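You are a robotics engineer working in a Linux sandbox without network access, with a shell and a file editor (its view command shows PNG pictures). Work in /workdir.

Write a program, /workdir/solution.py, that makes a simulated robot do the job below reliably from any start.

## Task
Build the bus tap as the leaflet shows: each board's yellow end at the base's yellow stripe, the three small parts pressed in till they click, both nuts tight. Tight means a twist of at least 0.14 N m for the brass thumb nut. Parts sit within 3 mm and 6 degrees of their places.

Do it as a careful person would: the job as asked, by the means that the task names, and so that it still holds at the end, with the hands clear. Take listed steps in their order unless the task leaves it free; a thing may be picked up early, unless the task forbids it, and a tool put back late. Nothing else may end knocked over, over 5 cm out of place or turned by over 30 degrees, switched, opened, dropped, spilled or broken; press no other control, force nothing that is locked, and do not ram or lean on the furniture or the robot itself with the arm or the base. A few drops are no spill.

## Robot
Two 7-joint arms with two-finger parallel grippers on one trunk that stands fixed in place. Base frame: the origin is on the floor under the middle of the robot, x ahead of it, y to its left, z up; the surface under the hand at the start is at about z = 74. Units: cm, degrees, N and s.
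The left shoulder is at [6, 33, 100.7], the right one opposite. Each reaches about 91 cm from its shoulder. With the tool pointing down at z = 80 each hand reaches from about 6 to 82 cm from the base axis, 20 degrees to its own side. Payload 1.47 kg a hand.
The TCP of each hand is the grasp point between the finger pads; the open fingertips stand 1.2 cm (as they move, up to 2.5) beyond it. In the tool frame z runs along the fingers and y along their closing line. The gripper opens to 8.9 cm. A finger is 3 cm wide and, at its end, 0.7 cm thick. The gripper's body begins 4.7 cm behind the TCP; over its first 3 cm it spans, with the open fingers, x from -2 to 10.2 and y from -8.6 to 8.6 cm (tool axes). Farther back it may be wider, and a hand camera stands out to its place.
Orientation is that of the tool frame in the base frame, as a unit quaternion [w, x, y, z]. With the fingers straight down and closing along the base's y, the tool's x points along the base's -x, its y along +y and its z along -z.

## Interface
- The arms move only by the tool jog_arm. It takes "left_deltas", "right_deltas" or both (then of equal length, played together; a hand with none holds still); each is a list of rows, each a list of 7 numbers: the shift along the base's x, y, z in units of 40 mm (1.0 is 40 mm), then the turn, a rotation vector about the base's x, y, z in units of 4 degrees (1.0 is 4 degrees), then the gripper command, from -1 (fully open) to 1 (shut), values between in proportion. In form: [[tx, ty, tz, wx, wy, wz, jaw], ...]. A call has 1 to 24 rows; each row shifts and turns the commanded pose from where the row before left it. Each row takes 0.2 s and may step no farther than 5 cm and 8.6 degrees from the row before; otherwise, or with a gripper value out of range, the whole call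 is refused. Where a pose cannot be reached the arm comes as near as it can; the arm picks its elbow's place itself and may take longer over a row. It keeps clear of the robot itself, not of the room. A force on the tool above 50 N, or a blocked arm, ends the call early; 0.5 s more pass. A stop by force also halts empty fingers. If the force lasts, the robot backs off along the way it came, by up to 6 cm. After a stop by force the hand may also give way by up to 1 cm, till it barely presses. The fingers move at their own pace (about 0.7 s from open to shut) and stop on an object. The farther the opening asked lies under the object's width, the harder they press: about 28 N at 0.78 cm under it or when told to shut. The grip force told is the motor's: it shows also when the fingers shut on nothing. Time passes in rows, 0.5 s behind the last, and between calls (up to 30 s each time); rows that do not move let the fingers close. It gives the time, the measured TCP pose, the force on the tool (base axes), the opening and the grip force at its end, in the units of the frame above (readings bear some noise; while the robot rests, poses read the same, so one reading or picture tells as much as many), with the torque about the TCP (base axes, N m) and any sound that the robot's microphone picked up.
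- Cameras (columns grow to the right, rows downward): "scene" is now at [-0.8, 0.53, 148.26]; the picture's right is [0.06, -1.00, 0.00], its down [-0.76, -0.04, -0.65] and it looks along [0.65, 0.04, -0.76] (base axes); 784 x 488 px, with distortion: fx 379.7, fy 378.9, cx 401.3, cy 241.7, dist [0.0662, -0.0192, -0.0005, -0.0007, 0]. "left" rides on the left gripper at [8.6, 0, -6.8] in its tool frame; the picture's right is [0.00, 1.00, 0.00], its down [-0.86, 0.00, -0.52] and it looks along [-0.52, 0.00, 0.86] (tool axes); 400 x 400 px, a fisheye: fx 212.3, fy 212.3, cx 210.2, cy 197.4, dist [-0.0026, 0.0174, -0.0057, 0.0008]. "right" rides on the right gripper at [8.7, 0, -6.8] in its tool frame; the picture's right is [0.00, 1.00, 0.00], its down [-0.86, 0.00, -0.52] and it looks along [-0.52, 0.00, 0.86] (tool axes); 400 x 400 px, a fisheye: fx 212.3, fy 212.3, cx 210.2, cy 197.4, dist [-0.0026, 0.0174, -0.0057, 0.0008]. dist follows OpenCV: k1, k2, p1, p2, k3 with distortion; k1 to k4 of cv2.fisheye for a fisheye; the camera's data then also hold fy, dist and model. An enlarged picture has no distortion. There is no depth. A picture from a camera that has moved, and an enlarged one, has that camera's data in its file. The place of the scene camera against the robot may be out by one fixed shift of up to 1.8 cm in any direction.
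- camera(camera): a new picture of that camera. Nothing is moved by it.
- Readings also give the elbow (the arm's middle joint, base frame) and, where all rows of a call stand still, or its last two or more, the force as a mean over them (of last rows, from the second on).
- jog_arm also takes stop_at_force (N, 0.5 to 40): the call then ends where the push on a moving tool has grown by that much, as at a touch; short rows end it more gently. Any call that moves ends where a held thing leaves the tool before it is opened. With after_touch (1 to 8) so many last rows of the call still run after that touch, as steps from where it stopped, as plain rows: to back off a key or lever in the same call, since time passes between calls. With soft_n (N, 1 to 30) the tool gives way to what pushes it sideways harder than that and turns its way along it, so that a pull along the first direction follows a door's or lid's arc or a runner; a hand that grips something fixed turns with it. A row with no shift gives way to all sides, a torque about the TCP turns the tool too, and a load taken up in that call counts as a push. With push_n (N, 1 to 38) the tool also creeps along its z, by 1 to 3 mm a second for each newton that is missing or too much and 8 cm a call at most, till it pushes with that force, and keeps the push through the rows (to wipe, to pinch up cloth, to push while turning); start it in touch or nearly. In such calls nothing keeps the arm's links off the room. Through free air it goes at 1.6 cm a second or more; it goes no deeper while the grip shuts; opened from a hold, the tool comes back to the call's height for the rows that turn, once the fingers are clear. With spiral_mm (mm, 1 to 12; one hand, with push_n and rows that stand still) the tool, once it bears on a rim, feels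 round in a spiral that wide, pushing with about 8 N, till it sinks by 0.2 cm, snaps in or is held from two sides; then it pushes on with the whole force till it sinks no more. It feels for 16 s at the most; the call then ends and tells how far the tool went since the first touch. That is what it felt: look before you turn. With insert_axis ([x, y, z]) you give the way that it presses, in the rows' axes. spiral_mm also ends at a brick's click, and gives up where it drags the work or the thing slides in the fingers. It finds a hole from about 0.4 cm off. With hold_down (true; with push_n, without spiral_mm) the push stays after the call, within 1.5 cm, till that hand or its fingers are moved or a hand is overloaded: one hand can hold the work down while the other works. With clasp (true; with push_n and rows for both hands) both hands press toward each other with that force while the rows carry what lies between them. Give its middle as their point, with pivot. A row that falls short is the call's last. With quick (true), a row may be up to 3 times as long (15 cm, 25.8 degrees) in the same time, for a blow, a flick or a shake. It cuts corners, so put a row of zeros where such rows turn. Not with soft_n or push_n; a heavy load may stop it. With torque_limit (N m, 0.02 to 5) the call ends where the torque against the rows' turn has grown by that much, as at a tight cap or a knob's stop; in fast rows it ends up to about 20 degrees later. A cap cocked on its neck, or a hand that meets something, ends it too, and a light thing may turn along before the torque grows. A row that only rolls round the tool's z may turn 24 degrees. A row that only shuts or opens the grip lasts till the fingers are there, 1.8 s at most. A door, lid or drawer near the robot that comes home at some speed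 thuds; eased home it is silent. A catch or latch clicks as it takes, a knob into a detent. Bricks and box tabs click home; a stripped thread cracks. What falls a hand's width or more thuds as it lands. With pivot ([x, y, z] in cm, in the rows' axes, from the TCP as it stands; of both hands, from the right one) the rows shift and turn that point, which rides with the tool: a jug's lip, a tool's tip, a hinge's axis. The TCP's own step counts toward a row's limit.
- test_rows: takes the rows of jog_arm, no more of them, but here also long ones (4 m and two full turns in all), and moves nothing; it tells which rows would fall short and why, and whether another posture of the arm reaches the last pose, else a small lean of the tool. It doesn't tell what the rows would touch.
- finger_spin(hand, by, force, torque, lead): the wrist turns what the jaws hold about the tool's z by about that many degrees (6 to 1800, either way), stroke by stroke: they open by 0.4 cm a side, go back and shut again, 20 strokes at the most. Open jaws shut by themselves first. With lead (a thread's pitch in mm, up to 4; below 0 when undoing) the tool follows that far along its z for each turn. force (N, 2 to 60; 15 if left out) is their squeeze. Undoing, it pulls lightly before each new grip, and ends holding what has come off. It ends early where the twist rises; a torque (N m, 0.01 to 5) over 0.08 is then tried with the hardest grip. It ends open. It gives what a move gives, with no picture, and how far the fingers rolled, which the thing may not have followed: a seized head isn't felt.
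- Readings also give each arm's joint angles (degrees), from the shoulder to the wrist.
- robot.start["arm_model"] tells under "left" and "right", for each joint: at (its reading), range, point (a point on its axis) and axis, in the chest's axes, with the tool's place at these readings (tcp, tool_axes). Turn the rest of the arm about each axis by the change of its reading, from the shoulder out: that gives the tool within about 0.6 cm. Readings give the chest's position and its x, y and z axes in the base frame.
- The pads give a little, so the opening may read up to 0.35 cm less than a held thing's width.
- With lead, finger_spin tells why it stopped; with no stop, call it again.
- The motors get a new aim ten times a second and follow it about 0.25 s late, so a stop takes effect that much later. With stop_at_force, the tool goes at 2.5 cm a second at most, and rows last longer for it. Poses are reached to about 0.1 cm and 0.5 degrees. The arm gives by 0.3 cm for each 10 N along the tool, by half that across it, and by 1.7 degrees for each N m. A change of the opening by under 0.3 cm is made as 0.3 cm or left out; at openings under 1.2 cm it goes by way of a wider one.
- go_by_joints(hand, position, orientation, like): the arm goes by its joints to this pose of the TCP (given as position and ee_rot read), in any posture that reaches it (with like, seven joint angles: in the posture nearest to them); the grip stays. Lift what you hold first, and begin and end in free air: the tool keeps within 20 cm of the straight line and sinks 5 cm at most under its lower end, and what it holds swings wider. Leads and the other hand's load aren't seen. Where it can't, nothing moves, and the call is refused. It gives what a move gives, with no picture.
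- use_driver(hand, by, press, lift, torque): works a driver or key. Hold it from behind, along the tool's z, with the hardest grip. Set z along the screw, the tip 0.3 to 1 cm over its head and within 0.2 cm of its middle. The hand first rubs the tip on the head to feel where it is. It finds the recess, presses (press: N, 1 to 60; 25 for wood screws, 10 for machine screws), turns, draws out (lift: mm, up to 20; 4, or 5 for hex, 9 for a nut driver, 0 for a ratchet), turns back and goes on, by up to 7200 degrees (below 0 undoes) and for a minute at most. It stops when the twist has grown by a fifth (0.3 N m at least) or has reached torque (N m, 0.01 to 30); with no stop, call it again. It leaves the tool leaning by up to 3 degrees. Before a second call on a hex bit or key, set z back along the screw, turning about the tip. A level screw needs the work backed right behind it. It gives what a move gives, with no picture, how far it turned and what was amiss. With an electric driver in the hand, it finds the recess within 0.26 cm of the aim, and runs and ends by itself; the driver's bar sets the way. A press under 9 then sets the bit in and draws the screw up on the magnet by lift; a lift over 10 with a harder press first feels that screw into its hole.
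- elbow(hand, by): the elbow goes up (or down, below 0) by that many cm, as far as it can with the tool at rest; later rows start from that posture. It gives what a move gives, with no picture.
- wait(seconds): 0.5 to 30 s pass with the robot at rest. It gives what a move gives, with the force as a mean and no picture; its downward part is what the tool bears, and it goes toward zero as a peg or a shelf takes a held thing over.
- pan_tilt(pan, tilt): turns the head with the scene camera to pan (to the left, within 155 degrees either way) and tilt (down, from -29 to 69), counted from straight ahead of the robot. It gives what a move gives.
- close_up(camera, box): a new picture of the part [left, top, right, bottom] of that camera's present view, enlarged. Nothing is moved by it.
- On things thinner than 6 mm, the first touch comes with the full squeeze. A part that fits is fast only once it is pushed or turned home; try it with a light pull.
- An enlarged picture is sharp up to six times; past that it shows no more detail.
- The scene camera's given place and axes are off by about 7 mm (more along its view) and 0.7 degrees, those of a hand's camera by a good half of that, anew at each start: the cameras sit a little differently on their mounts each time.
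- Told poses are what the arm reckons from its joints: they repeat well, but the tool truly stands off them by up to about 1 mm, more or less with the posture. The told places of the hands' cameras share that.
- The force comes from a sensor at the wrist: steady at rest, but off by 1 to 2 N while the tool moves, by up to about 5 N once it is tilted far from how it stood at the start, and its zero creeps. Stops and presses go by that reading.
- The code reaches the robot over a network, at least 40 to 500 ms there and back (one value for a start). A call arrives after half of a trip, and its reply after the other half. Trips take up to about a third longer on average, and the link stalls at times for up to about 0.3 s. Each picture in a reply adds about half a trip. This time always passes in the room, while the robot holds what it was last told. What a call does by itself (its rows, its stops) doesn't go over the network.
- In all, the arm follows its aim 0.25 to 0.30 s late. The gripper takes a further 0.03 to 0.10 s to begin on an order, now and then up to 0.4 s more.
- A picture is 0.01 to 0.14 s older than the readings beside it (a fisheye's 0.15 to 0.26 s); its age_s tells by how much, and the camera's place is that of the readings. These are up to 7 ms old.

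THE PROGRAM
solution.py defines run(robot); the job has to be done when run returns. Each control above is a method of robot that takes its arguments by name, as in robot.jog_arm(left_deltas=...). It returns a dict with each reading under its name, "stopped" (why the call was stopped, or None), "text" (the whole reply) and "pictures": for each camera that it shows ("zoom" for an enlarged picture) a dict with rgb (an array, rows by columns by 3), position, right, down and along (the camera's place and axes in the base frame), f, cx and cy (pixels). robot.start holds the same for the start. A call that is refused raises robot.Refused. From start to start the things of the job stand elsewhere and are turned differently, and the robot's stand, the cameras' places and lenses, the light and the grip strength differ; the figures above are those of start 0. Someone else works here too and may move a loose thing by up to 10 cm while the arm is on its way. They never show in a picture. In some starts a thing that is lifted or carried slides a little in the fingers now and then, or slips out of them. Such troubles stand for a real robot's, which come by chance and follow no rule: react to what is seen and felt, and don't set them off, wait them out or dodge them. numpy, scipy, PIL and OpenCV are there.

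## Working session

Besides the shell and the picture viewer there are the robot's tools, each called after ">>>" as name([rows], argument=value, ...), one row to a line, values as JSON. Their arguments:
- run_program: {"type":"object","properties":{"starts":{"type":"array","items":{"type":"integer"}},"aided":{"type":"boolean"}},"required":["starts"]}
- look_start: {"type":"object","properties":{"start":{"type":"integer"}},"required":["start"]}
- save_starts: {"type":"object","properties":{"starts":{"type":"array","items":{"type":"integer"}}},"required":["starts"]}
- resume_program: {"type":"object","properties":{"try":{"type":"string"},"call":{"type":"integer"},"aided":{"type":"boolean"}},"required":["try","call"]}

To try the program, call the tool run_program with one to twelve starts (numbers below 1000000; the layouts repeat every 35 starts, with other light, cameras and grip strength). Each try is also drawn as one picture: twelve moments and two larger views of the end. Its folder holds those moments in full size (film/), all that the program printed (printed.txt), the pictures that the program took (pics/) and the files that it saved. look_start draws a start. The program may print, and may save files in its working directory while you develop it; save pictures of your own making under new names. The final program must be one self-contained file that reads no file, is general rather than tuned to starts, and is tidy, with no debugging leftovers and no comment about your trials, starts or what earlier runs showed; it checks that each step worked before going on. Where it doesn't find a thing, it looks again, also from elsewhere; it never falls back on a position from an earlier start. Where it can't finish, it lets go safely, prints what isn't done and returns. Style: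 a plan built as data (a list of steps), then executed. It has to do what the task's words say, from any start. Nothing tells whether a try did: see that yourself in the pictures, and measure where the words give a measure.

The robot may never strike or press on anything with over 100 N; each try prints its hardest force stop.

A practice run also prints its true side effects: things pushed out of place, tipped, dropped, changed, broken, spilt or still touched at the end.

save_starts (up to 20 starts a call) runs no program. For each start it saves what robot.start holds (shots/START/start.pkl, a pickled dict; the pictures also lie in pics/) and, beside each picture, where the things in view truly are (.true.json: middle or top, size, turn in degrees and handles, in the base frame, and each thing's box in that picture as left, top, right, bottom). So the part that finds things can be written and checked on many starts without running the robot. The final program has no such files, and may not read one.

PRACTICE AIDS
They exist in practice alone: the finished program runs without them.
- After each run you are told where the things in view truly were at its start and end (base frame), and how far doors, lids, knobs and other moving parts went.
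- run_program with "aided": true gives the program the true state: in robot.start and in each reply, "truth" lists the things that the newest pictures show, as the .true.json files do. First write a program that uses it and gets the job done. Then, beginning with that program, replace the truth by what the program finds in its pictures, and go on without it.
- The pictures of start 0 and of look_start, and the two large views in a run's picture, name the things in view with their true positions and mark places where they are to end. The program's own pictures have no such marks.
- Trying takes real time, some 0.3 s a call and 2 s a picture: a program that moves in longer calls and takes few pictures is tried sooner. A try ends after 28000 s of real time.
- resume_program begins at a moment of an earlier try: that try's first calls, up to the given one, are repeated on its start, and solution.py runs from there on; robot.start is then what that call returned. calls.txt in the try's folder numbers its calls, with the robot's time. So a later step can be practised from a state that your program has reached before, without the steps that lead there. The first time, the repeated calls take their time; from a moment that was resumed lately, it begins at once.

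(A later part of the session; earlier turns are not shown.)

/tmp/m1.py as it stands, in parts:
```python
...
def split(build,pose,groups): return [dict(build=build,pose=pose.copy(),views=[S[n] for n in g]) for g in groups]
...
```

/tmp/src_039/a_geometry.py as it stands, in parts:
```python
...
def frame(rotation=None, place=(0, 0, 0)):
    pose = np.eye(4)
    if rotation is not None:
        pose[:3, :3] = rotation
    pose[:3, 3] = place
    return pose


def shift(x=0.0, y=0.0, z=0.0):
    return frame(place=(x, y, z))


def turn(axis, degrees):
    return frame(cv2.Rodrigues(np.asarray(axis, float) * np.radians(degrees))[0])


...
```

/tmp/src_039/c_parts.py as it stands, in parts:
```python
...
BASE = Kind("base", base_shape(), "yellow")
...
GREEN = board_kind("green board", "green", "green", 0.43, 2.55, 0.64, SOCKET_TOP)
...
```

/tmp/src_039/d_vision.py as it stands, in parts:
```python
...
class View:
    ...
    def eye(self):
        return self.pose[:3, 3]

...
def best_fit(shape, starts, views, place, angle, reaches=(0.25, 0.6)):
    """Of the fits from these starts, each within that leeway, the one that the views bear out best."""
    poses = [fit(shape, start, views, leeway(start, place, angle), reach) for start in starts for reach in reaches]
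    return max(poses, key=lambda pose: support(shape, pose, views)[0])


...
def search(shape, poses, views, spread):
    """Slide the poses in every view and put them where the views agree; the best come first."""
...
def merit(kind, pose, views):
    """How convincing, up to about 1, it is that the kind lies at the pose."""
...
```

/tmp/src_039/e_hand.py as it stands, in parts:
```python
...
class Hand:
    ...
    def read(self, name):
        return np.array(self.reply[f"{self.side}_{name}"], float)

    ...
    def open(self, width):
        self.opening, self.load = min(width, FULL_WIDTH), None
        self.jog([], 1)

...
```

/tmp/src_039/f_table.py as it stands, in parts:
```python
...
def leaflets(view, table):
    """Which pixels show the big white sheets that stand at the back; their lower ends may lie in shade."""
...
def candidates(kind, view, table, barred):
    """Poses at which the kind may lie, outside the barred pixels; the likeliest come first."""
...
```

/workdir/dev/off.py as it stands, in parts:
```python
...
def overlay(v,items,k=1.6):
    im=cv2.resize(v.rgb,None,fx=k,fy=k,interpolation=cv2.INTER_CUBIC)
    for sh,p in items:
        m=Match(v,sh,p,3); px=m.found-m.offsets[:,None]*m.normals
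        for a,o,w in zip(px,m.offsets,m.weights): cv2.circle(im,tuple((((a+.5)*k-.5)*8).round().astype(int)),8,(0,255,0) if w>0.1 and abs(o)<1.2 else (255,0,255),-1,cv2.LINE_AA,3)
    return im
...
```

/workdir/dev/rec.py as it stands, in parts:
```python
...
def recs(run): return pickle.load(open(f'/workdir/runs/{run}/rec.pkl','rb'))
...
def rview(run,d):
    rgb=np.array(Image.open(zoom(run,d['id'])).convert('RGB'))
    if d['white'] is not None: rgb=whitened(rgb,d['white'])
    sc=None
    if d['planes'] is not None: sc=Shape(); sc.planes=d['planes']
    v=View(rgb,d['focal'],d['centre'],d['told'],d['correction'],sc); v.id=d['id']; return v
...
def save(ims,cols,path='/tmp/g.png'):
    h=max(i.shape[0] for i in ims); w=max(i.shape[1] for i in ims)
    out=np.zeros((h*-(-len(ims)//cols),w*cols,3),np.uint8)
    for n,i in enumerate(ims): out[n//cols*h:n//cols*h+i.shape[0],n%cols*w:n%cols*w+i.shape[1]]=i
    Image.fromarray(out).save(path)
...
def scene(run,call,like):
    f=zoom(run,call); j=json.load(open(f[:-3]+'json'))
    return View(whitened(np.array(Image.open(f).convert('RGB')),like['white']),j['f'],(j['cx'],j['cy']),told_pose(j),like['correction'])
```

```bash
cd /workdir; grep -n "" runs/039_start318/log.txt | sed -n '55,140p' | cut -c1-200; cat > /tmp/a.py <<'E'
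exec(open('/workdir/dev/rec.py').read())
run='039_start318'
R=recs(run)
ims=[]
for r in R:
    if r['what']=='sight_base' and r['views'][0]['id'] in (10,13,16,19,105,108):
        v=rview(run,r['views'][0]); ims.append(overlay(v,[(BASE.shape,r['pose'])],1))
save(ims,3)
E
python3 /tmp/a.py
```

```text
55:[105 t237 r313]    merit sight_base 105 0.90 [0.86 1.  ] [60.61  5.77 74.78]/[40.4 -0.2  0.1] 
56:[108 t244 r323]    merit sight_base 108 0.99 [0.98 1.  ] [59.85  5.24 74.13]/[40.3 -0.2  0. ] 
57:[111 t250 r334]    merit sight_base 111 0.96 [0.94 1.  ] [58.47  5.7  74.2 ]/[40.2 -0.1 -0.4] 
58:[114 t254 r342]    merit sight_base 114 0.95 [0.93 1.  ] [58.8   6.55 74.39]/[40.2  0.1 -0.4] 
59:[114 t254 r342]   calibration [-0.24 -0.1   0.12] [-0.63 -0.34 -1.06] [59.29  5.74 75.18]/[40.2 -0.  -0.1] 
60:[114 t254 r342]   calibration [-0.19 -0.26  0.03] [-0.63 -0.11 -1.37] [59.24  5.69 75.55]/[40.1 -0.2 -0.1] 
61:[114 t254 r342]   calibration [-0.25  0.04 -0.27] [-0.71 -0.28 -1.22] [59.28  5.69 75.34]/[40.6 -0.1 -0.2] 
62:[114 t254 r342]   calibration [-0.18 -0.02 -0.18] [-0.66 -0.28 -1.19] [59.31  5.71 75.29]/[40.5 -0.1 -0.1] 
63:[114 t254 r343]   calibration [-0.74 -2.07  0.11] [ 0.8   0.02 -0.21] [59.2   5.88 75.57]/[39.7  0.9  1.9] 
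64:[114 t254 r343]   calibration [-0.06  0.12 -0.33] [-0.72 -0.22 -1.13] [59.29  5.71 75.24]/[40.6 -0.2 -0.5] 
65:[114 t254 r343]   calibration [-0.07  0.09 -0.3 ] [-0.74 -0.14 -1.26] [59.25  5.68 75.4 ]/[40.6 -0.2 -0.4] 
66:[114 t254 r343]       105 [-0.73 -0.07  0.1 ] [ 0.02  0.02 -0.07] [0.84 1.  ]
67:[114 t254 r343]       108 [ 0.35 -0.04  0.02] [-0.04 -0.02 -0.03] [0.98 1.  ]
68:[114 t254 r343]       111 [ 0.05 -0.05 -0.04] [ 0.02 -0.    0.01] [0.94 1.  ]
69:[114 t254 r343]       114 [-0.02  0.22 -0.07] [-0.01 -0.    0.05] [0.93 1.  ]
70:[114 t254 r343]   calibration [-0.72 -2.07  0.08] [ 0.81 -0.08 -0.07] [59.25  5.93 75.4 ]/[39.7  0.9  1.9] 
71:[114 t254 r343]       90 [0.22 0.04 0.48] [-0.06  0.01  0.46] [0.51 0.98]
72:[114 t254 r343]       96 [ 0.05 -1.99 -0.17] [ 0.05  0.02 -0.03] [0.84 0.98]
73:[114 t254 r343]       99 [-0.43  0.34 -0.08] [ 0.   -0.04 -0.02] [0.93 1.  ]
74:[114 t254 r343] table 74.3
75:[114 t254 r343] ===== stack black board [0.  0.  0.6] False
76:[120 t265 r365]   recognise black board [120] scene 0.88 [0.83 0.99]  [68.43 31.21 74.44]/[-27.6  -0.3   0.3] 
77:[123 t272 r372]   recognise black board [123]  0.69 [0.75 0.55]  [66.73 31.16 75.73]/[152.7   0.8  -0.6] 
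78:[126 t278 r383]   recognise black board [123, 126]  0.68 [0.63 0.7 ]  [67.17 30.9  75.9 ]/[-27.4   0.4   0.6] 
79:[126 t278 r383]   plan left FINAL cost 1.05 w1.3 o2.5 gc0.29 [67.12 30.89 78.75] yaw-27 tilt1 -> [59.32  5.84 78.85] yaw40 tilt2 0.0s
80:[131 t289 r398]    merit pick 131 0.51 [0.44 0.65] [67.   30.92 75.9 ]/[-27.3   0.4   0.6] 
81:[138 t300 r418]   picked 1.28 offset [ 0.08  0.   -0.01] [ 50.  69. -76.  87.  67.  78. 121.]
82:[142 t311 r457]   track 142 far [0.22 0.23] 0.22 [0.75 0.94] 
83:[144 t314 r465]   load 144 moved [-0.03 -0.02 -0.03] [ 0. -0.  0.] [0.38 0.57] 
84:[144 t314 r465]   track 144  [-0.    0.02] -0.04 [0.8  0.79] 
85:[147 t319 r476]   lined up: off [ 0.   -0.02  0.03] [-0.1 -0.  -0.2] [  57.   40.  -40.   89.   27.   64. -130.]
86:[148 t322 r483]      jog_arm left {'push_n': 7} [59.63, 6.04, 85.3] F [-2.1, 0.4, 7.3] T [-0.01, -0.01, -0.03] w 1.24   
87:[148 t322 r483]       off press [-0.   -0.1   6.49] [0.1 0.3 0.3]
88:[149 t324 r489]      jog_arm left {'push_n': 7} [59.48, 6.03, 84.81] F [-0.8, -0.6, -1.0] T [-0.17, -0.05, 0.06] w 1.24   
89:[149 t324 r489]       off press [-0.11 -0.03  6.  ] [ 0.1 -0.1  0.1]
90:[150 t327 r496]      jog_arm left {'push_n': 7} [59.43, 6.07, 82.22] F [-0.3, 0.2, -0.2] T [-0.16, -0.09, 0.05] w 1.24   
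91:[150 t327 r496]       off press [-0.09 -0.05  3.41] [0.1 0.  0.1]
92:[151 t330 r505]      jog_arm left {'push_n': 7} [59.37, 6.09, 79.05] F [0.8, -0.6, -0.1] T [-0.16, -0.11, 0.01] w 1.24   
93:[151 t330 r505]       off press [-0.07 -0.1   0.24] [-0.2  0.2  0.2]
94:[152 t333 r514]      jog_arm left {'push_n': 7} [59.38, 6.1, 78.89] F [-0.9, 0.8, 6.9] T [-0.21, -0.12, 0.01] w 1.24   
95:[152 t333 r514]       off press [-0.05 -0.1   0.08] [-0.2  0.4  0.1]
96:[153 t336 r522]      jog_arm left {'push_n': 7} [59.38, 6.1, 78.89] F [-0.7, 0.7, 6.8] T [-0.21, -0.09, 0.01] w 1.28   
97:[153 t336 r522]       off press [-0.05 -0.1   0.08] [-0.2  0.4  0.1]
98:[154 t338 r527]      jog_arm left {'push_n': 2} [59.38, 6.09, 78.89] F [-0.1, 0.0, 2.7] T [-0.15, -0.22, -0.01] w 1.28   
99:[154 t338 r527]       off press [-0.06 -0.11  0.08] [-0.2  0.3  0.2]
100:[159 t344 r538]   track 159 far [-0.03  0.06] -0.23 [0.56 0.99] 
101:[160 t344 r540]    merit seating 160 0.89 [0.84 1.  ] [0.08 0.02 0.66]/[-1.  -0.4 -3. ] 
102:[160 t344 r540]   seating 0.06
103:[160 t344 r540] ===== plug_in blue module [-1.7   0.    1.88] False
104:[165 t351 r554]   recognise blue module [165] scene 0.98 [0.93 0.81] 0.42 [71.57 11.83 75.26]/[-48.9  -0.1   0.2] 
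105:[168 t357 r562]   recognise blue module [168]  0.98 [0.84 0.94] 0.54 [71.1  12.13 75.27]/[-48.7  -0.2   0.3] 
106:[172 t366 r577]   recognise blue module [168, 172]  0.50 [0.27 0.8 ] 0.42 [71.48 12.26 75.82]/[-50.6   0.3  -0.4] 
107:[178 t384 r602]   recognise blue module [178]  0.89 [0.84 0.81] 0.31 [71.15 11.64 75.29]/[-47.9  -0.    0. ] 
108:[178 t384 r602]   from hand [72.  -4.  74.3] ['[71.15 11.64 75.29]/[-47.9  -0.    0. ]']
109:[183 t395 r618]   recognise blue module [183]  0.99 [0.87 0.93] 0.53 [71.12 12.11 75.3 ]/[-48.6  -0.3   0.3] 
110:[187 t404 r631]   recognise blue module [183, 187]  0.48 [0.38 0.76] -0.05 [71.53 11.94 75.21]/[132.5  19.6   5. ] 
111:[193 t421 r654]   from hand [ 72.  -28.   74.3] []
112:[198 t430 r669]   recognise blue module [198]  0.82 [0.75 0.82] 0.28 [71.63 12.27 75.29]/[-48.4  -0.    0.1] 
113:[198 t430 r669]   from hand [72.  22.  74.3] ['[71.63 12.27 75.29]/[-48.4  -0.    0.1]']
114:[201 t436 r678]   recognise blue module [201]  1.04 [0.93 0.95] 0.52 [71.15 12.13 75.28]/[-48.1  -0.2   0.4] 
115:[204 t442 r686]   recognise blue module [201, 204]  0.97 [0.71 0.87] 0.90 [71.07 12.09 75.38]/[-49.   -0.3   0.1] 
116:[204 t442 r686]   plan left FINAL cost 1.05 w2.0 o3.2 gc0.05 [71.06 12.1  77.78] yaw-49 tilt0 -> [58.03  5.13 79.71] yaw40 tilt2 0.0s
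117:[206 t445 r690]     TEST left hand would fall short: row 3, 4, 5, 6 (row 3: the arm is stretched; short by 0.2 cm and 4.0 degrees; another posture of the arm reaches the last pose)
118:[207 t445 r692]     TEST left hand would fall short: row 3, 4, 5, 6 (row 3: the arm is stretched; short by 0.2 cm and 4.0 degrees; another posture of the arm reaches the last pose)
119:[208 t445 r694]     TEST left hand would fall short: row 18, 19 (row 18: joint 7 at its end (1 is at the shoulder); short by 0.0 cm and 3.0 degrees; another posture of the arm reaches the last pos
120:[215 t463 r718]    merit pick 215 0.18 [0.11 0.34] [70.85 12.03 75.38]/[-49.3  -0.3   0.1] 
121:[215 t463 r718] !! pick the blue module is no longer where it was
122:[215 t463 r718] !! carry_out the blue module is no longer where it was
123:[215 t463 r718] ===== plug_in blue module [-1.7   0.    1.88] False
124:[220 t474 r738]   recognise blue module [220] scene 0.98 [0.93 0.81] 0.42 [71.57 11.83 75.26]/[-49.   -0.1   0.2] 
125:[223 t480 r747]   recognise blue module [223]  1.01 [0.87 0.97] 0.54 [71.07 12.13 75.28]/[-48.7  -0.2   0.4] 
126:[227 t490 r760]   recognise blue module [223, 227]  0.53 [0.38 0.76] 0.33 [71.34 12.24 75.75]/[-48.1   0.3   0.2] 
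127:[233 t508 r784]   recognise blue module [233]  0.91 [0.86 0.82] 0.31 [71.17 11.63 75.29]/[-47.9  -0.    0. ] 
128:[233 t508 r784]   from hand [72.  -4.  74.3] ['[71.17 11.63 75.29]/[-47.9  -0.    0. ]']
129:[238 t519 r797]   recognise blue module [238]  0.98 [0.85 0.92] 0.53 [71.09 12.16 75.3 ]/[-48.6  -0.2   0.3] 
130:[242 t529 r809]   recognise blue module [238, 242]  0.59 [0.36 0.72] 0.31 [71.33 12.25 75.79]/[-47.9   0.4   0.2] 
131:[248 t546 r827]   from hand [ 72.  -28.   74.3] []
132:[253 t556 r839]   recognise blue module [253]  0.84 [0.77 0.83] 0.29 [71.66 12.27 75.29]/[-48.3  -0.    0.1] 
133:[253 t556 r839]   from hand [72.  22.  74.3] ['[71.66 12.27 75.29]/[-48.3  -0.    0.1]']
134:[256 t562 r847]   recognise blue module [256]  1.02 [0.89 0.96] 0.52 [71.14 12.16 75.3 ]/[-48.1  -0.2   0.4] 
135:[259 t567 r854]   recognise blue module [256, 259]  0.88 [0.7  0.86] 0.71 [71.09 12.2  75.26]/[-48.5   0.2   0.3] 
136:[259 t567 r854]   plan left FINAL cost 1.78 w2.0 o3.2 gc0.05 [71.08 12.19 77.66] yaw132 tilt0 -> [58.03  5.13 79.71] yaw-140 tilt2 0.1s
137:[264 t576 r863]    merit pick 264 0.33 [0.26 0.56] [71.17 12.08 75.26]/[-48.5   0.2   0.3] 
138:[264 t576 r864] !! pick the blue module is no longer where it was
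139:[264 t576 r864] !! carry_out the blue module is no longer where it was
140:[264 t576 r864] ===== plug_in blue module [-1.7   0.    1.88] False
```

View /tmp/g.png

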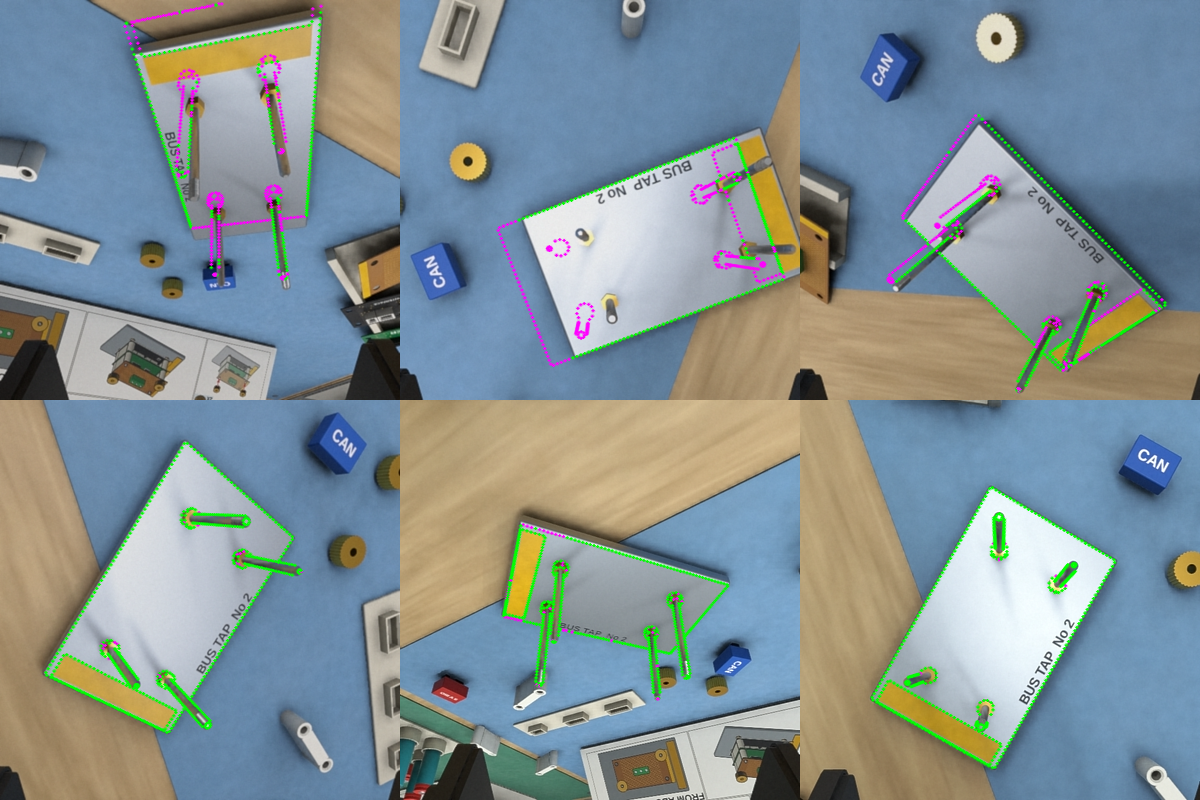

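```bash
cd /workdir; cat > /tmp/a.py <<'E'
exec(open('/workdir/dev/rec.py').read())
np.set_printoptions(precision=2,suppress=True,linewidth=200)
run='039_start318'
R=recs(run)
def P(p): return f"{p[:3,3]}/{Rotation.from_matrix(p[:3,:3]).as_euler('ZYX',degrees=True).round(1)}"
good=[r for r in R if r['what']=='sight_base' and r['views'][0]['id']==19][0]['pose']
ims=[]
for r in R:
    if r['what']=='sight_base' and r['views'][0]['id'] in (10,13,16):
        v=rview(run,r['views'][0])
        print(v.id, P(r['pose']), v.eye)
        for rises in ((-1.2,0,1.2),(-2.4,-1.6,-0.8,0,0.8,1.6,2.4)):
            pose=frame(turn(Z,40.5)[:3,:3],[59.3,5.7,75.1])
            guesses = [shift(z=rise) @ pose @ turn(Z, angle) for rise in rises for angle in range(-12, 13, 3)]
            res=search(BASE.shape,guesses,[v],4)
            for s,p in res[:5]:
                q=best_fit(BASE.shape,[p],[v],(2,2,2),(5,5,10))
                print('   ',round(s,2),P(p),'->',P(q),round(merit(BASE,q,[v]),2))
            print()
E
python3 /tmp/a.py; grep -n "" runs/039_start318/calls.txt | head -14 | cut -c1-200
```

```text
10 [58.17  5.19 75.32]/[40.7  0.2  1.3] [47.1  -3.68 93.68]
    0.87 [59.5   6.28 75.1 ]/[40.5  0.   0. ] -> [59.3   6.19 75.28]/[40.6  0.4  0.1] 0.89
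    0.86 [60.18  7.   73.9 ]/[40.5  0.   0. ] -> [59.3   6.19 75.28]/[40.6  0.4  0.1] 0.89
    0.86 [58.58  5.62 76.3 ]/[40.5  0.   0. ] -> [58.95  5.88 75.39]/[40.8 -1.7  0.6] 0.68
    0.83 [60.18  7.   73.9 ]/[37.5  0.   0. ] -> [59.3   6.19 75.27]/[40.6  0.4  0.1] 0.89
    0.82 [59.5   6.28 75.1 ]/[37.5  0.   0. ] -> [59.2   6.1  75.33]/[40.5  0.   0. ] 0.93

    0.87 [60.38  7.15 73.5 ]/[40.5  0.   0. ] -> [59.3   6.19 75.27]/[40.6  0.4  0.1] 0.89
    0.87 [59.78  6.72 74.3 ]/[40.5  0.   0. ] -> [59.3   6.19 75.27]/[40.6  0.4  0.1] 0.89
    0.87 [58.94  5.88 75.9 ]/[40.5  0.   0. ] -> [59.2   6.1  75.33]/[40.5  0.   0. ] 0.93
    0.87 [59.5   6.28 75.1 ]/[40.5  0.   0. ] -> [59.3   6.19 75.28]/[40.6  0.4  0.1] 0.89
    0.85 [60.79  7.44 72.7 ]/[40.5  0.   0. ] -> [59.45  6.4  74.91]/[40.4 -1.   0.9] 0.77

13 [60.32  6.94 75.42]/[40.6 -0.1 -1.3] [ 62.55   7.78 101.92]
    0.9 [59.17  6.04 75.1 ]/[40.5  0.   0. ] -> [59.17  5.93 75.32]/[40.5  0.1 -0.1] 0.95
    0.85 [59.51  6.14 76.3 ]/[40.5  0.   0. ] -> [59.17  5.93 75.32]/[40.5  0.1 -0. ] 0.95
    0.84 [58.88  5.75 73.9 ]/[40.5  0.   0. ] -> [59.17  5.93 75.32]/[40.5  0.1 -0. ] 0.95
    0.84 [59.3  5.7 75.1]/[37.5  0.   0. ] -> [59.17  5.93 75.32]/[40.5  0.1 -0. ] 0.95
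    0.84 [59.    5.98 75.1 ]/[43.5  0.   0. ] -> [59.17  5.93 75.32]/[40.5  0.1 -0. ] 0.95

    0.9 [59.17  6.04 75.1 ]/[40.5  0.   0. ] -> [59.17  5.93 75.32]/[40.5  0.1 -0.1] 0.95
    0.9 [59.34  6.09 75.9 ]/[40.5  0.   0. ] -> [59.17  5.93 75.32]/[40.5  0.1 -0. ] 0.95
    0.87 [59.06  5.81 74.3 ]/[40.5  0.   0. ] -> [59.17  5.93 75.32]/[40.5  0.1 -0. ] 0.95
    0.84 [59.3  5.7 75.1]/[37.5  0.   0. ] -> [59.17  5.93 75.32]/[40.5  0.1 -0. ] 0.95
    0.84 [59.    5.98 75.1 ]/[43.5  0.   0. ] -> [59.17  5.93 75.32]/[40.5  0.1 -0. ] 0.95

16 [60.09  5.56 75.78]/[40.9  0.5  1.3] [71.55 -4.35 98.28]
    0.92 [59.5   5.87 75.1 ]/[40.5  0.   0. ] -> [59.44  5.85 75.13]/[40.2 -0.5 -0.2] 0.89
    0.88 [59.5   5.87 75.1 ]/[43.5  0.   0. ] -> [59.44  5.85 75.13]/[40.2 -0.5 -0.2] 0.89
    0.88 [58.86  6.37 73.9 ]/[40.5  0.   0. ] -> [59.44  5.85 75.13]/[40.2 -0.5 -0.2] 0.89
    0.86 [60.29  5.36 76.3 ]/[40.5  0.   0. ] -> [59.44  5.85 75.13]/[40.2 -0.5 -0.2] 0.89
    0.85 [59.5   5.87 75.1 ]/[37.5  0.   0. ] -> [59.44  5.85 75.13]/[40.2 -0.5 -0.2] 0.89

    0.92 [59.5   5.87 75.1 ]/[40.5  0.   0. ] -> [59.44  5.85 75.13]/[40.2 -0.5 -0.2] 0.89
    0.89 [59.08  6.13 74.3 ]/[40.5  0.   0. ] -> [59.44  5.85 75.13]/[40.2 -0.5 -0.2] 0.89
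    0.88 [60.1   5.39 75.9 ]/[40.5  0.   0. ] -> [59.44  5.85 75.13]/[40.2 -0.5 -0.2] 0.89
    0.88 [59.5   5.87 75.1 ]/[43.5  0.   0. ] -> [59.44  5.85 75.13]/[40.2 -0.5 -0.2] 0.89
    0.87 [58.42  6.44 73.5 ]/[40.5  0.   0. ] -> [58.59  6.24 74.14]/[39.9 -0.5  0.1] 0.72

1:1 1.5 s pan_tilt
2:2 1.8 s camera
3:3 5.0 s jog_arm
4:4 7.2 s go_by_joints
5:5 10.9 s jog_arm
6:6 12.4 s go_by_joints
7:7 12.7 s close_up
8:8 14.5 s test_rows
9:9 18.8 s jog_arm
10:10 19.1 s close_up
11:11 19.8 s test_rows
12:12 24.8 s jog_arm
13:13 25.1 s close_up
14:14 25.8 s test_rows
```

```bash
cd /workdir; cat > /tmp/a.py <<'E'
exec(open('/workdir/dev/rec.py').read())
np.set_printoptions(precision=2,suppress=True,linewidth=200)
run='039_start318'
R=recs(run)
def P(p): return f"{p[:3,3]}/{Rotation.from_matrix(p[:3,:3]).as_euler('ZYX',degrees=True).round(1)}"
like=[r for r in R if r['what']=='recognise'][0]['views'][0]
like=dict(like); like['correction']=np.eye(4)
v=scene(run,7,like)
c=candidates(BASE,v,74.0,leaflets(v,74.0))
for p in c[:4]: print(P(p))
save([overlay(v,[(BASE.shape,p) for p in c[:2]],1)],1)
E
python3 /tmp/a.py
```

```text
[63.24  5.72 75.  ]/[45.  0.  0.]
[92.25 56.95 75.  ]/[90.  0.  0.]
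[53.54 56.69 75.  ]/[90.  0.  0.]
[72.17 32.96 75.  ]/[-105.    0.    0.]
```

View /tmp/g.png

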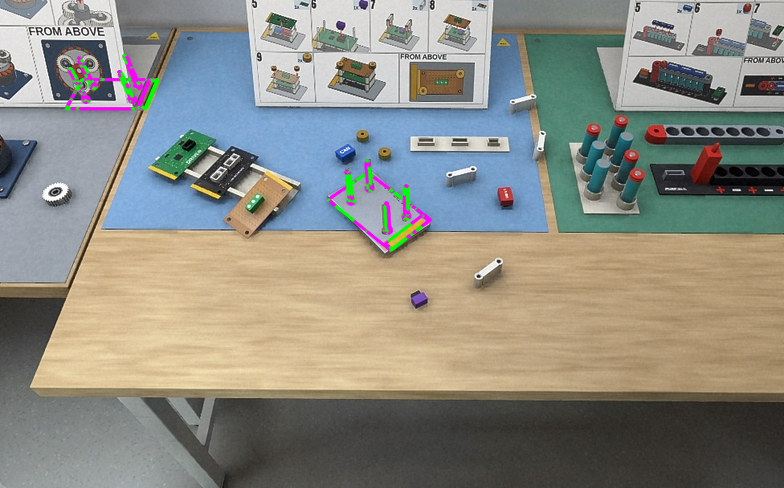

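```bash
cd /workdir; for d in runs/03[5-9]_*; do [ -f $d/log.txt ] || continue; echo "$d $(grep 'merit sight_base' $d/log.txt | head -8 | awk '{for(i=1;i<=NF;i++) if($i=="sight_base") printf "%s ", $(i+2)}') | $(grep -c 'find_base the base' $d/log.txt)"; done; python3 - <<'E'
import re,glob,numpy as np
rows=[]
for f in sorted(glob.glob('/workdir/runs/03[5-9]_*/log.txt')):
    for l in open(f):
        m=re.match(r'\[[^\]]*\]\s+(\d+) \[([^\]]*)\] \[([^\]]*)\] \[([^\]]*)\]',l)
        if m:
            a,b,c=[np.array(x.split(),float) for x in m.groups()[1:]]
            rows.append((np.linalg.norm(a),np.linalg.norm(b),c[0],f.split('/')[3],m.group(1)))
rows.sort(key=lambda r:-r[1]); print(len(rows)); [print(r) for r in rows[:10]]
rows.sort(key=lambda r:-r[0]); [print(r) for r in rows[:10]]
E
```

```text
runs/035_start27 0.91 0.99 0.97 0.97 0.93 0.98 0.97 0.94  | 0
runs/035_start28 0.87 0.98 0.95 0.98 0.92 0.99 0.98 0.96  | 0
runs/035_start29 0.92 0.99 0.98 0.93 0.87 0.98 0.93 0.97  | 0
runs/036_start19 0.95 0.99 0.98 0.93 0.92 0.98 0.88 0.96  | 0
runs/036_start31 0.91 0.97 0.97 0.96 0.91 0.98 0.98 0.95  | 0
runs/036_start32 0.89 0.99 0.97 0.96 0.91 0.98 0.97 0.95  | 0
runs/036_start33 0.90 0.99 0.94 0.98 0.94 0.98 0.97 0.96  | 0
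runs/037_start19 0.94 0.99 0.97 0.93 0.92 0.98 0.89 0.96  | 0
runs/037_start27 0.91 0.99 0.97 0.97 0.94 0.98 0.97 0.94  | 0
runs/037_start28 0.88 0.98 0.95 0.98 0.91 0.99 0.98 0.96  | 0
runs/037_start32 0.92 0.99 0.97 0.96 0.91 0.97 0.97 0.95  | 0
runs/038_start210 0.90 0.97 0.95 0.95 0.92 0.97 0.98 0.92  | 0
runs/038_start212 0.90 0.97 0.98 0.97 0.86 0.97 0.97 0.91  | 0
runs/038_start215 0.90 0.99 0.96 0.98 0.90 0.97 0.98 0.94  | 0
runs/038_start224 0.78 0.98 0.96 0.82 0.88 0.97 0.98 0.94  | 0
runs/038_start229 0.92 0.97 0.97 0.88 0.93 0.99 0.90 0.97  | 0
runs/038_start230 0.91 0.99 0.97 0.90 0.94 0.99 0.98 0.94  | 0
runs/038_start237 0.87 0.98 0.96 0.94 0.92 0.98 0.97 0.93  | 0
runs/038_start238 0.90 0.98 0.97 0.97 0.90 0.97 0.97 0.95  | 0
runs/038_start239 0.88 0.99 0.97 0.89 0.88 0.97 0.93 0.97  | 0
runs/038_start241 0.87 0.98 0.91 0.96 0.91 0.98 0.98 0.95  | 0
runs/038_start242 0.89 0.98 0.96 0.97 0.91 0.99 0.98 0.95  | 0
runs/038_start243 0.91 0.98 0.93 0.97 0.95 0.99 0.99 0.98  | 0
runs/039_start316 0.88 0.98 0.98 0.98 0.89 0.98 0.93 0.97  | 0
runs/039_start318 0.47 0.43 0.68 0.95 0.47 0.42 0.67 0.95  | 5
runs/039_start319 0.89 0.98 0.97 0.97 0.83 0.97 0.97 0.92  | 0
runs/039_start321 0.93 0.98 0.96 0.97 0.90 0.98 0.97 0.88  | 0
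runs/039_start322 0.91 0.98 0.93 0.97 0.92 0.99 0.97 0.97  | 0
runs/039_start323 0.88 0.99 0.98 0.97 0.91 0.99 0.97 0.94  | 0
runs/039_start324 0.92 0.98 0.94 0.97 0.93 0.98 0.99 0.96  | 0
runs/039_start325 0.86 0.98 0.94 0.95 0.89 0.98 0.98 0.94  | 0
runs/039_start326 0.91 0.98 0.96 0.98 0.86 0.97 0.97 0.93  | 0
runs/039_start327 0.91 0.98 0.96 0.96 0.89 0.97 0.98 0.95  | 0
runs/039_start328 0.90 0.98 0.97 0.95 0.89 0.98 0.91 0.98  | 0
runs/039_start330 0.90 0.98 0.91 0.93 0.93 0.96 0.94 0.93  | 0
279
(np.float64(0.5295280917949491), np.float64(0.46400431032480727), np.float64(0.51), '039_start318', '90')
(np.float64(0.19209372712298547), np.float64(0.14456832294800961), np.float64(0.88), '036_start33', '9')
(np.float64(0.26570660511172844), np.float64(0.1374772708486752), np.float64(0.8), '038_start212', '26')
(np.float64(0.4634652090502587), np.float64(0.13674794331177342), np.float64(0.88), '039_start319', '34')
(np.float64(0.12529964086141668), np.float64(0.13490737563232041), np.float64(0.89), '038_start224', '8')
(np.float64(0.29274562336608895), np.float64(0.11575836902790225), np.float64(0.84), '039_start316', '9')
(np.float64(0.2677685567799177), np.float64(0.11357816691600547), np.float64(0.88), '038_start230', '9')
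(np.float64(0.170293863659264), np.float64(0.11224972160321825), np.float64(0.89), '038_start224', '23')
(np.float64(0.15132745950421556), np.float64(0.10816653826391968), np.float64(0.84), '037_start19', '32')
(np.float64(0.21954498400100148), np.float64(0.10488088481701516), np.float64(0.88), '038_start243', '10')
(np.float64(1.9978738698926917), np.float64(0.061644140029689765), np.float64(0.84), '039_start318', '96')
(np.float64(0.9024965373894794), np.float64(0.08602325267042626), np.float64(0.76), '039_start319', '25')
(np.float64(0.8159044061653302), np.float64(0.03162277660168379), np.float64(0.81), '039_start326', '24')
(np.float64(0.784219357067906), np.float64(0.01414213562373095), np.float64(0.85), '039_start325', '25')
(np.float64(0.7531932023060218), np.float64(0.03605551275463989), np.float64(0.86), '038_start215', '26')
(np.float64(0.7401351227985333), np.float64(0.07549834435270751), np.float64(0.84), '039_start318', '105')
(np.float64(0.6992138442565337), np.float64(0.05099019513592785), np.float64(0.87), '037_start28', '23')
(np.float64(0.6905070600652828), np.float64(0.0458257569495584), np.float64(0.85), '039_start327', '25')
(np.float64(0.6789698078707183), np.float64(0.042426406871192854), np.float64(0.81), '039_start325', '9')
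(np.float64(0.6708949247087803), np.float64(0.030000000000000002), np.float64(0.87), '036_start32', '26')
```

```bash
cd /workdir; grep -n "=====\|!!" runs/039_start326/log.txt | cut -c1-160 | head -30; awk '/===== stack green/{f=1} f{print} /===== plug_in purple/{exit}' runs/039_start326/log.txt | grep -v "off press\|TEST" | cut -c1-190
```

```text
31:[33 t59 r89] ===== stack black board [0.  0.  0.6] False
40:[57 t102 r150] !! line_up the black board slipped out of the fingers
41:[57 t102 r150] !! carry_out the black board slipped out of the fingers
42:[57 t102 r150] ===== stack black board [0.  0.  0.6] True
52:[84 t140 r202] ===== plug_in blue module [-1.7   0.    1.88] False
72:[122 t202 r289] ===== plug_in red module [1.7  0.   1.88] False
93:[164 t268 r427] ===== stack spacer [-4.3   0.    1.96] False
115:[204 t337 r569] ===== stack spacer [4.3  0.   1.96] False
137:[243 t398 r714] ===== stack green board [0.   0.   3.16] False
145:[265 t431 r768] !! follow the green board slipped out of the fingers clock: 430.7; left_position: [63.62, 31.59, 87.78]; left_ee_rot: [-0.003, 0.938, -0.347
146:[265 t431 r768] !! line_up the green board slipped out of the fingers
147:[265 t431 r768] !! carry_out the green board slipped out of the fingers
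148:[265 t431 r768] ===== stack green board [0.   0.   3.16] True
210:[378 t627 r1110] ===== plug_in purple plug [1.5  0.   4.44] False
283:[512 t893 r1909] !! carry_out the purple plug does not go into its place
284:[512 t893 r1909] ===== plug_in purple plug [1.5  0.   4.44] True
340:[600 t1071 r2355] !! carry_out the purple plug does not go into its place
341:[600 t1071 r2355] ===== plug_in purple plug [1.5  0.   4.44] True
366:[657 t1152 r2475] !! line_up the purple plug can't be lined up over its place
367:[657 t1152 r2475] !! carry_out the purple plug can't be lined up over its place
368:[657 t1152 r2475] ===== plug_in purple plug [1.5  0.   4.44] True
383:[700 t1218 r2553] !! follow the purple plug slipped out of the fingers clock: 1218.1; left_position: [34.03, 48.02, 103.98]; left_ee_rot: [0.001, -0.26, 0.9
384:[700 t1218 r2553] !! line_up the purple plug slipped out of the fingers
385:[700 t1218 r2553] !! carry_out the purple plug slipped out of the fingers
386:[700 t1218 r2553] ===== plug_in purple plug [1.5  0.   4.44] True
438:[785 t1399 r2896] !! carry_out the purple plug does not go into its place
439:[785 t1399 r2896] ===== plug_in purple plug [1.5  0.   4.44] True
494:[872 t1575 r3265] !! carry_out the purple plug does not go into its place
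495:[872 t1575 r3265] ===== plug_in purple plug [1.5  0.   4.44] True
550:[971 t1759 r3687] !! carry_out the purple plug does not go into its place
[243 t398 r714] ===== stack green board [0.   0.   3.16] False
[248 t404 r725]   recognise green board [248] scene 0.88 [0.84 0.96]  [66.03 46.56 74.84]/[-2.  -0.5  0. ] 
[251 t408 r733]   recognise green board [251]  0.91 [0.92 0.91]  [65.32 46.11 75.59]/[-2.  -0.2  0.1] 
[254 t414 r744]   recognise green board [251, 254]  0.90 [0.87 0.93]  [65.31 46.1  75.62]/[-2.  -0.3  0.5] 
[254 t414 r744]   plan left FINAL cost 0.83 w1.3 o2.5 gc0.29 [66.79 46.02 78.47] yaw178 tilt1 -> [59.58 13.37 81.24] yaw90 tilt0 0.0s
[259 t422 r754]    merit pick 259 0.86 [0.82 0.93] [65.31 46.12 75.62]/[-2.  -0.2  0.5] 
[263 t428 r763]   picked 1.24 offset [ 0.01  0.   -0.01] [ 30.  61. -64.  84.  56.  70. -43.]
[265 t431 r768]      jog_arm left {} [63.62, 31.59, 87.78] F [0.4, 0.3, 0.4] T [-0.04, 0.05, 0.01] w 0.0 stopped in row 8 (left hand): the held thing left the tool; the commanded pose is now
[265 t431 r768] !! follow the green board slipped out of the fingers clock: 430.7; left_position: [63.62, 31.59, 87.78]; left_ee_rot: [-0.003, 0.938, -0.347, 0.003]; left_contact_force: [0.4
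[265 t431 r768] !! line_up the green board slipped out of the fingers
[265 t431 r768] !! carry_out the green board slipped out of the fingers
[265 t431 r768] ===== stack green board [0.   0.   3.16] True
[275 t452 r801]   track 275 far [-0.06 -0.07] -0.16 [0.89 1.  ] 
[276 t452 r804]    merit seating 276 0.39 [0.44 0.29] [0.04 0.01 2.79]/[-0.1 -0.4  0.2] 
[279 t457 r812]   track 279 far [0.01 0.08] 0.13 [0.95 1.  ] 
[280 t457 r814]    merit seating 280 0.31 [0.42 0.06] [-0.02  0.    3.21]/[ 2.  -4.5 -1. ] 
[280 t457 r814]   seating None
[283 t459 r820]   recognise green board [283]  0.43 [0.69 0.  ]  [50.91 21.47 77.46]/[-105.2    2.4   12.1] 
[283 t459 r820]   recognise green board [283]  0.30 [0.79 0.5 ]  [50.71 21.56 77.06]/[ 74.6  -2.9 -10.9] 
[283 t459 r820]   recognise green board [283]  0.34 [0.84 0.5 ]  [52.89 20.41 81.43]/[ 74.3  -3.2 -22. ] 
[283 t459 r820]   from hand [59.59 14.91 75.99] []
[286 t465 r829]   recognise green board [286] scene 0.68 [0.82 0.36]  [49.41 22.29 73.88]/[75.6 -0.2 -2.2] 
[289 t468 r835]   recognise green board [289]  0.64 [0.78 0.33]  [49.22 22.22 74.08]/[75.5  0.1 -0.2] 
[292 t474 r843]   recognise green board [289, 292]  0.63 [0.69 0.38]  [49.21 22.21 74.12]/[75.7  0.8 -2.6] 
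[297 t489 r863]   recognise green board [297] scene 0.53 [0.61 0.33]  [71.73 37.97 74.75]/[-11.1   6.   -1.1] 
[300 t493 r869]   recognise green board [300]  0.54 [0.62 0.33]  [71.13 37.7  75.17]/[-10.9   6.6  -0.7] 
[303 t498 r878]   recognise green board [300, 303]  0.52 [0.57 0.33]  [71.14 37.65 75.28]/[-11.    6.2  -0.3] 
[307 t506 r889]   recognise green board [307]  0.22 [0.4  0.08]  [80.87 13.44 73.92]/[92.6 -3.   2.1] 
[307 t506 r889]   recognise green board [307]  0.29 [0.14 0.63]  [ 59.81 -17.2   74.13]/[49.5 -0.   0. ] 
[307 t506 r889]   recognise green board [307]  0.22 [0.22 0.22]  [ 68.77 -18.42  74.54]/[-178.7    2.9   10.8] 
[307 t506 r890]   recognise green board [307]  0.36 [0.39 0.29]  [ 75.27 -19.82  74.13]/[179.9  -0.    0. ] 
[307 t506 r890]   from hand [72.   -4.   74.13] []
[314 t526 r915]   recognise green board [314]  0.52 [0.54 0.46]  [ 56.43 -47.71  74.14]/[ 1.  -1.  -3.5] 
[314 t526 r916]   recognise green board [314]  0.33 [0.52 0.32]  [ 61.46 -39.3   74.15]/[89.1 -4.6  6. ] 
[314 t526 r916]   recognise green board [314]  0.31 [0.27 0.42]  [ 72.14 -40.98  73.95]/[-107.1   -0.4   -2.7] 
[314 t526 r917]   recognise green board [314]  0.23 [0.28 0.7 ]  [ 73.47 -45.99  74.12]/[149.7   4.7   8.5] 
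[314 t526 r917]   from hand [ 72.   -28.    74.13] []
[319 t538 r931]   recognise green board [319]  0.92 [0.89 1.  ]  [71.6  37.75 74.13]/[168.5  -0.   -0. ] 
[319 t538 r931]   recognise green board [319]  0.33 [0.46 0.04]  [81.24 26.97 74.46]/[ 86.4  -0.6 -12.7] 
[319 t538 r932]   recognise green board [319]  0.27 [0.27 0.27]  [81.22 21.6  74.41]/[98.7  1.4  7.4] 
[319 t538 r932]   recognise green board [319]  0.32 [0.36 0.23]  [81.25  5.95 74.14]/[-82.2  -0.    0. ] 
[319 t538 r932]   from hand [72.   22.   74.13] ['[71.6  37.75 74.13]/[168.5  -0.   -0. ]']
[322 t544 r941]   recognise green board [322]  0.50 [0.62 0.23]  [71.12 37.58 75.27]/[-10.6   5.7  -0.9] 
[325 t548 r948]   recognise green board [322, 325]  0.48 [0.5  0.28]  [71.15 37.64 75.4 ]/[-11.    6.7  -2.6] 
[328 t552 r955]   recognise green board [328]  0.54 [0.65 0.28]  [71.14 37.69 75.24]/[-10.8   5.9  -1.7] 
[328 t552 r955]   from hand [72.   44.   74.13] []
[331 t558 r964]   recognise green board [331]  0.49 [0.61 0.2 ]  [ 56.34 -18.38  74.13]/[ 0.  0. -0.] 
[331 t558 r964]   from hand [48.   -4.   74.13] []
[337 t567 r978]   recognise green board [337]  0.30 [0.35 0.45]  [ 61.   -35.56  74.28]/[-89.5  -0.6 -14.2] 
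[337 t567 r978]   recognise green board [337]  0.29 [0.33 0.21]  [ 53.53 -22.12  74.43]/[90.2  3.5 -4.6] 
[337 t567 r978]   recognise green board [337]  0.42 [0.33 0.64]  [ 60.72 -39.21  74.12]/[90.7  0.   0.1] 
[337 t567 r979]   recognise green board [337]  0.30 [0.24 0.43]  [ 64.07 -34.43  74.27]/[-110.1   -1.3   -3.5] 
[337 t567 r979]   from hand [ 48.   -28.    74.13] []
[342 t575 r989]   recognise green board [342]  0.67 [0.81 0.33]  [49.18 22.26 74.1 ]/[75.7  0.   0.1] 
[342 t575 r989]   from hand [48.   22.   74.13] ['[49.18 22.26 74.1 ]/[75.7  0.   0.1]']
[345 t578 r996]   recognise green board [345]  0.63 [0.76 0.33]  [49.22 22.22 74.13]/[75.5  0.1 -0.2] 
[348 t583 r1004]   recognise green board [345, 348]  0.66 [0.78 0.37]  [49.2  22.21 74.12]/[75.6 -0.2 -2.2] 
[348 t583 r1004]   plan left FINAL cost 0.77 w1.3 o2.5 gc0.29 [49.46 23.67 76.98] yaw-104 tilt2 -> [59.59 13.42 81.24] yaw90 tilt0 0.0s
[353 t592 r1016]    merit pick 353 0.68 [0.81 0.38] [49.2  22.16 74.12]/[75.6 -0.2 -2.2] 
[360 t602 r1031]   picked 1.19 offset [0.03 0.   0.02] [ 59.  16. -45. 135.  21.  33.  73.]
[364 t609 r1047]   track 364 far [ 0.03 -0.  ] -0.03 [0.93 1.  ] 
[366 t611 r1053]   load 366 moved [0.06 0.03 0.09] [-0.1 -0.4  0.3] [0.68 0.58] 
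[366 t611 r1053]   track 366  [-0.    0.02] 0.03 [0.91 1.  ] 
[369 t615 r1060]   lined up: off [-0.   -0.06 -0.03] [-0.4 -0.1 -0.1] [ 40.  28. -23. 101.  14.  54. -79.]
[370 t618 r1066]      jog_arm left {'push_n': 7} [59.61, 13.54, 82.37] F [0.5, 0.4, -0.5] T [-0.03, 0.05, 0.01] w 1.19   
[371 t621 r1081]      jog_arm left {'push_n': 7} [59.73, 13.51, 81.21] F [-1.4, 1.6, 6.5] T [-0.03, 0.14, -0.01] w 1.19   
[372 t622 r1095]      jog_arm left {'push_n': 2} [59.63, 13.5, 81.21] F [0.9, 0.0, 2.0] T [0.04, 0.0, 0.0] w 1.19   
[377 t627 r1108]   track 377 far [-0.04 -0.01] 0.01 [0.94 1.  ] 
[378 t627 r1110]    merit seating 378 0.70 [0.82 0.42] [-0.   -0.04  3.12]/[ 0.1  0.1 -0.1] 
[378 t627 r1110]   seating 0
[378 t627 r1110] ===== plug_in purple plug [1.5  0.   4.44] False
```

```bash
cd /workdir; cat > /tmp/a.py <<'E'
exec(open('/workdir/dev/rec.py').read())
run='039_start326'
R=recs(run)
ims=[]; seen=set()
for r in R:
    if r['what']=='recognise' and r['views'][-1]['id'] in (297,300,303,319,322,348) and r['views'][-1]['id'] not in seen:
        seen.add(r['views'][-1]['id'])
        v=rview(run,r['views'][-1]); ims.append(cv2.resize(overlay(v,[(GREEN.shape,r['pose'])],1),(500,500)))
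save(ims,3)
E
python3 /tmp/a.py
```

```text
(no output)
```

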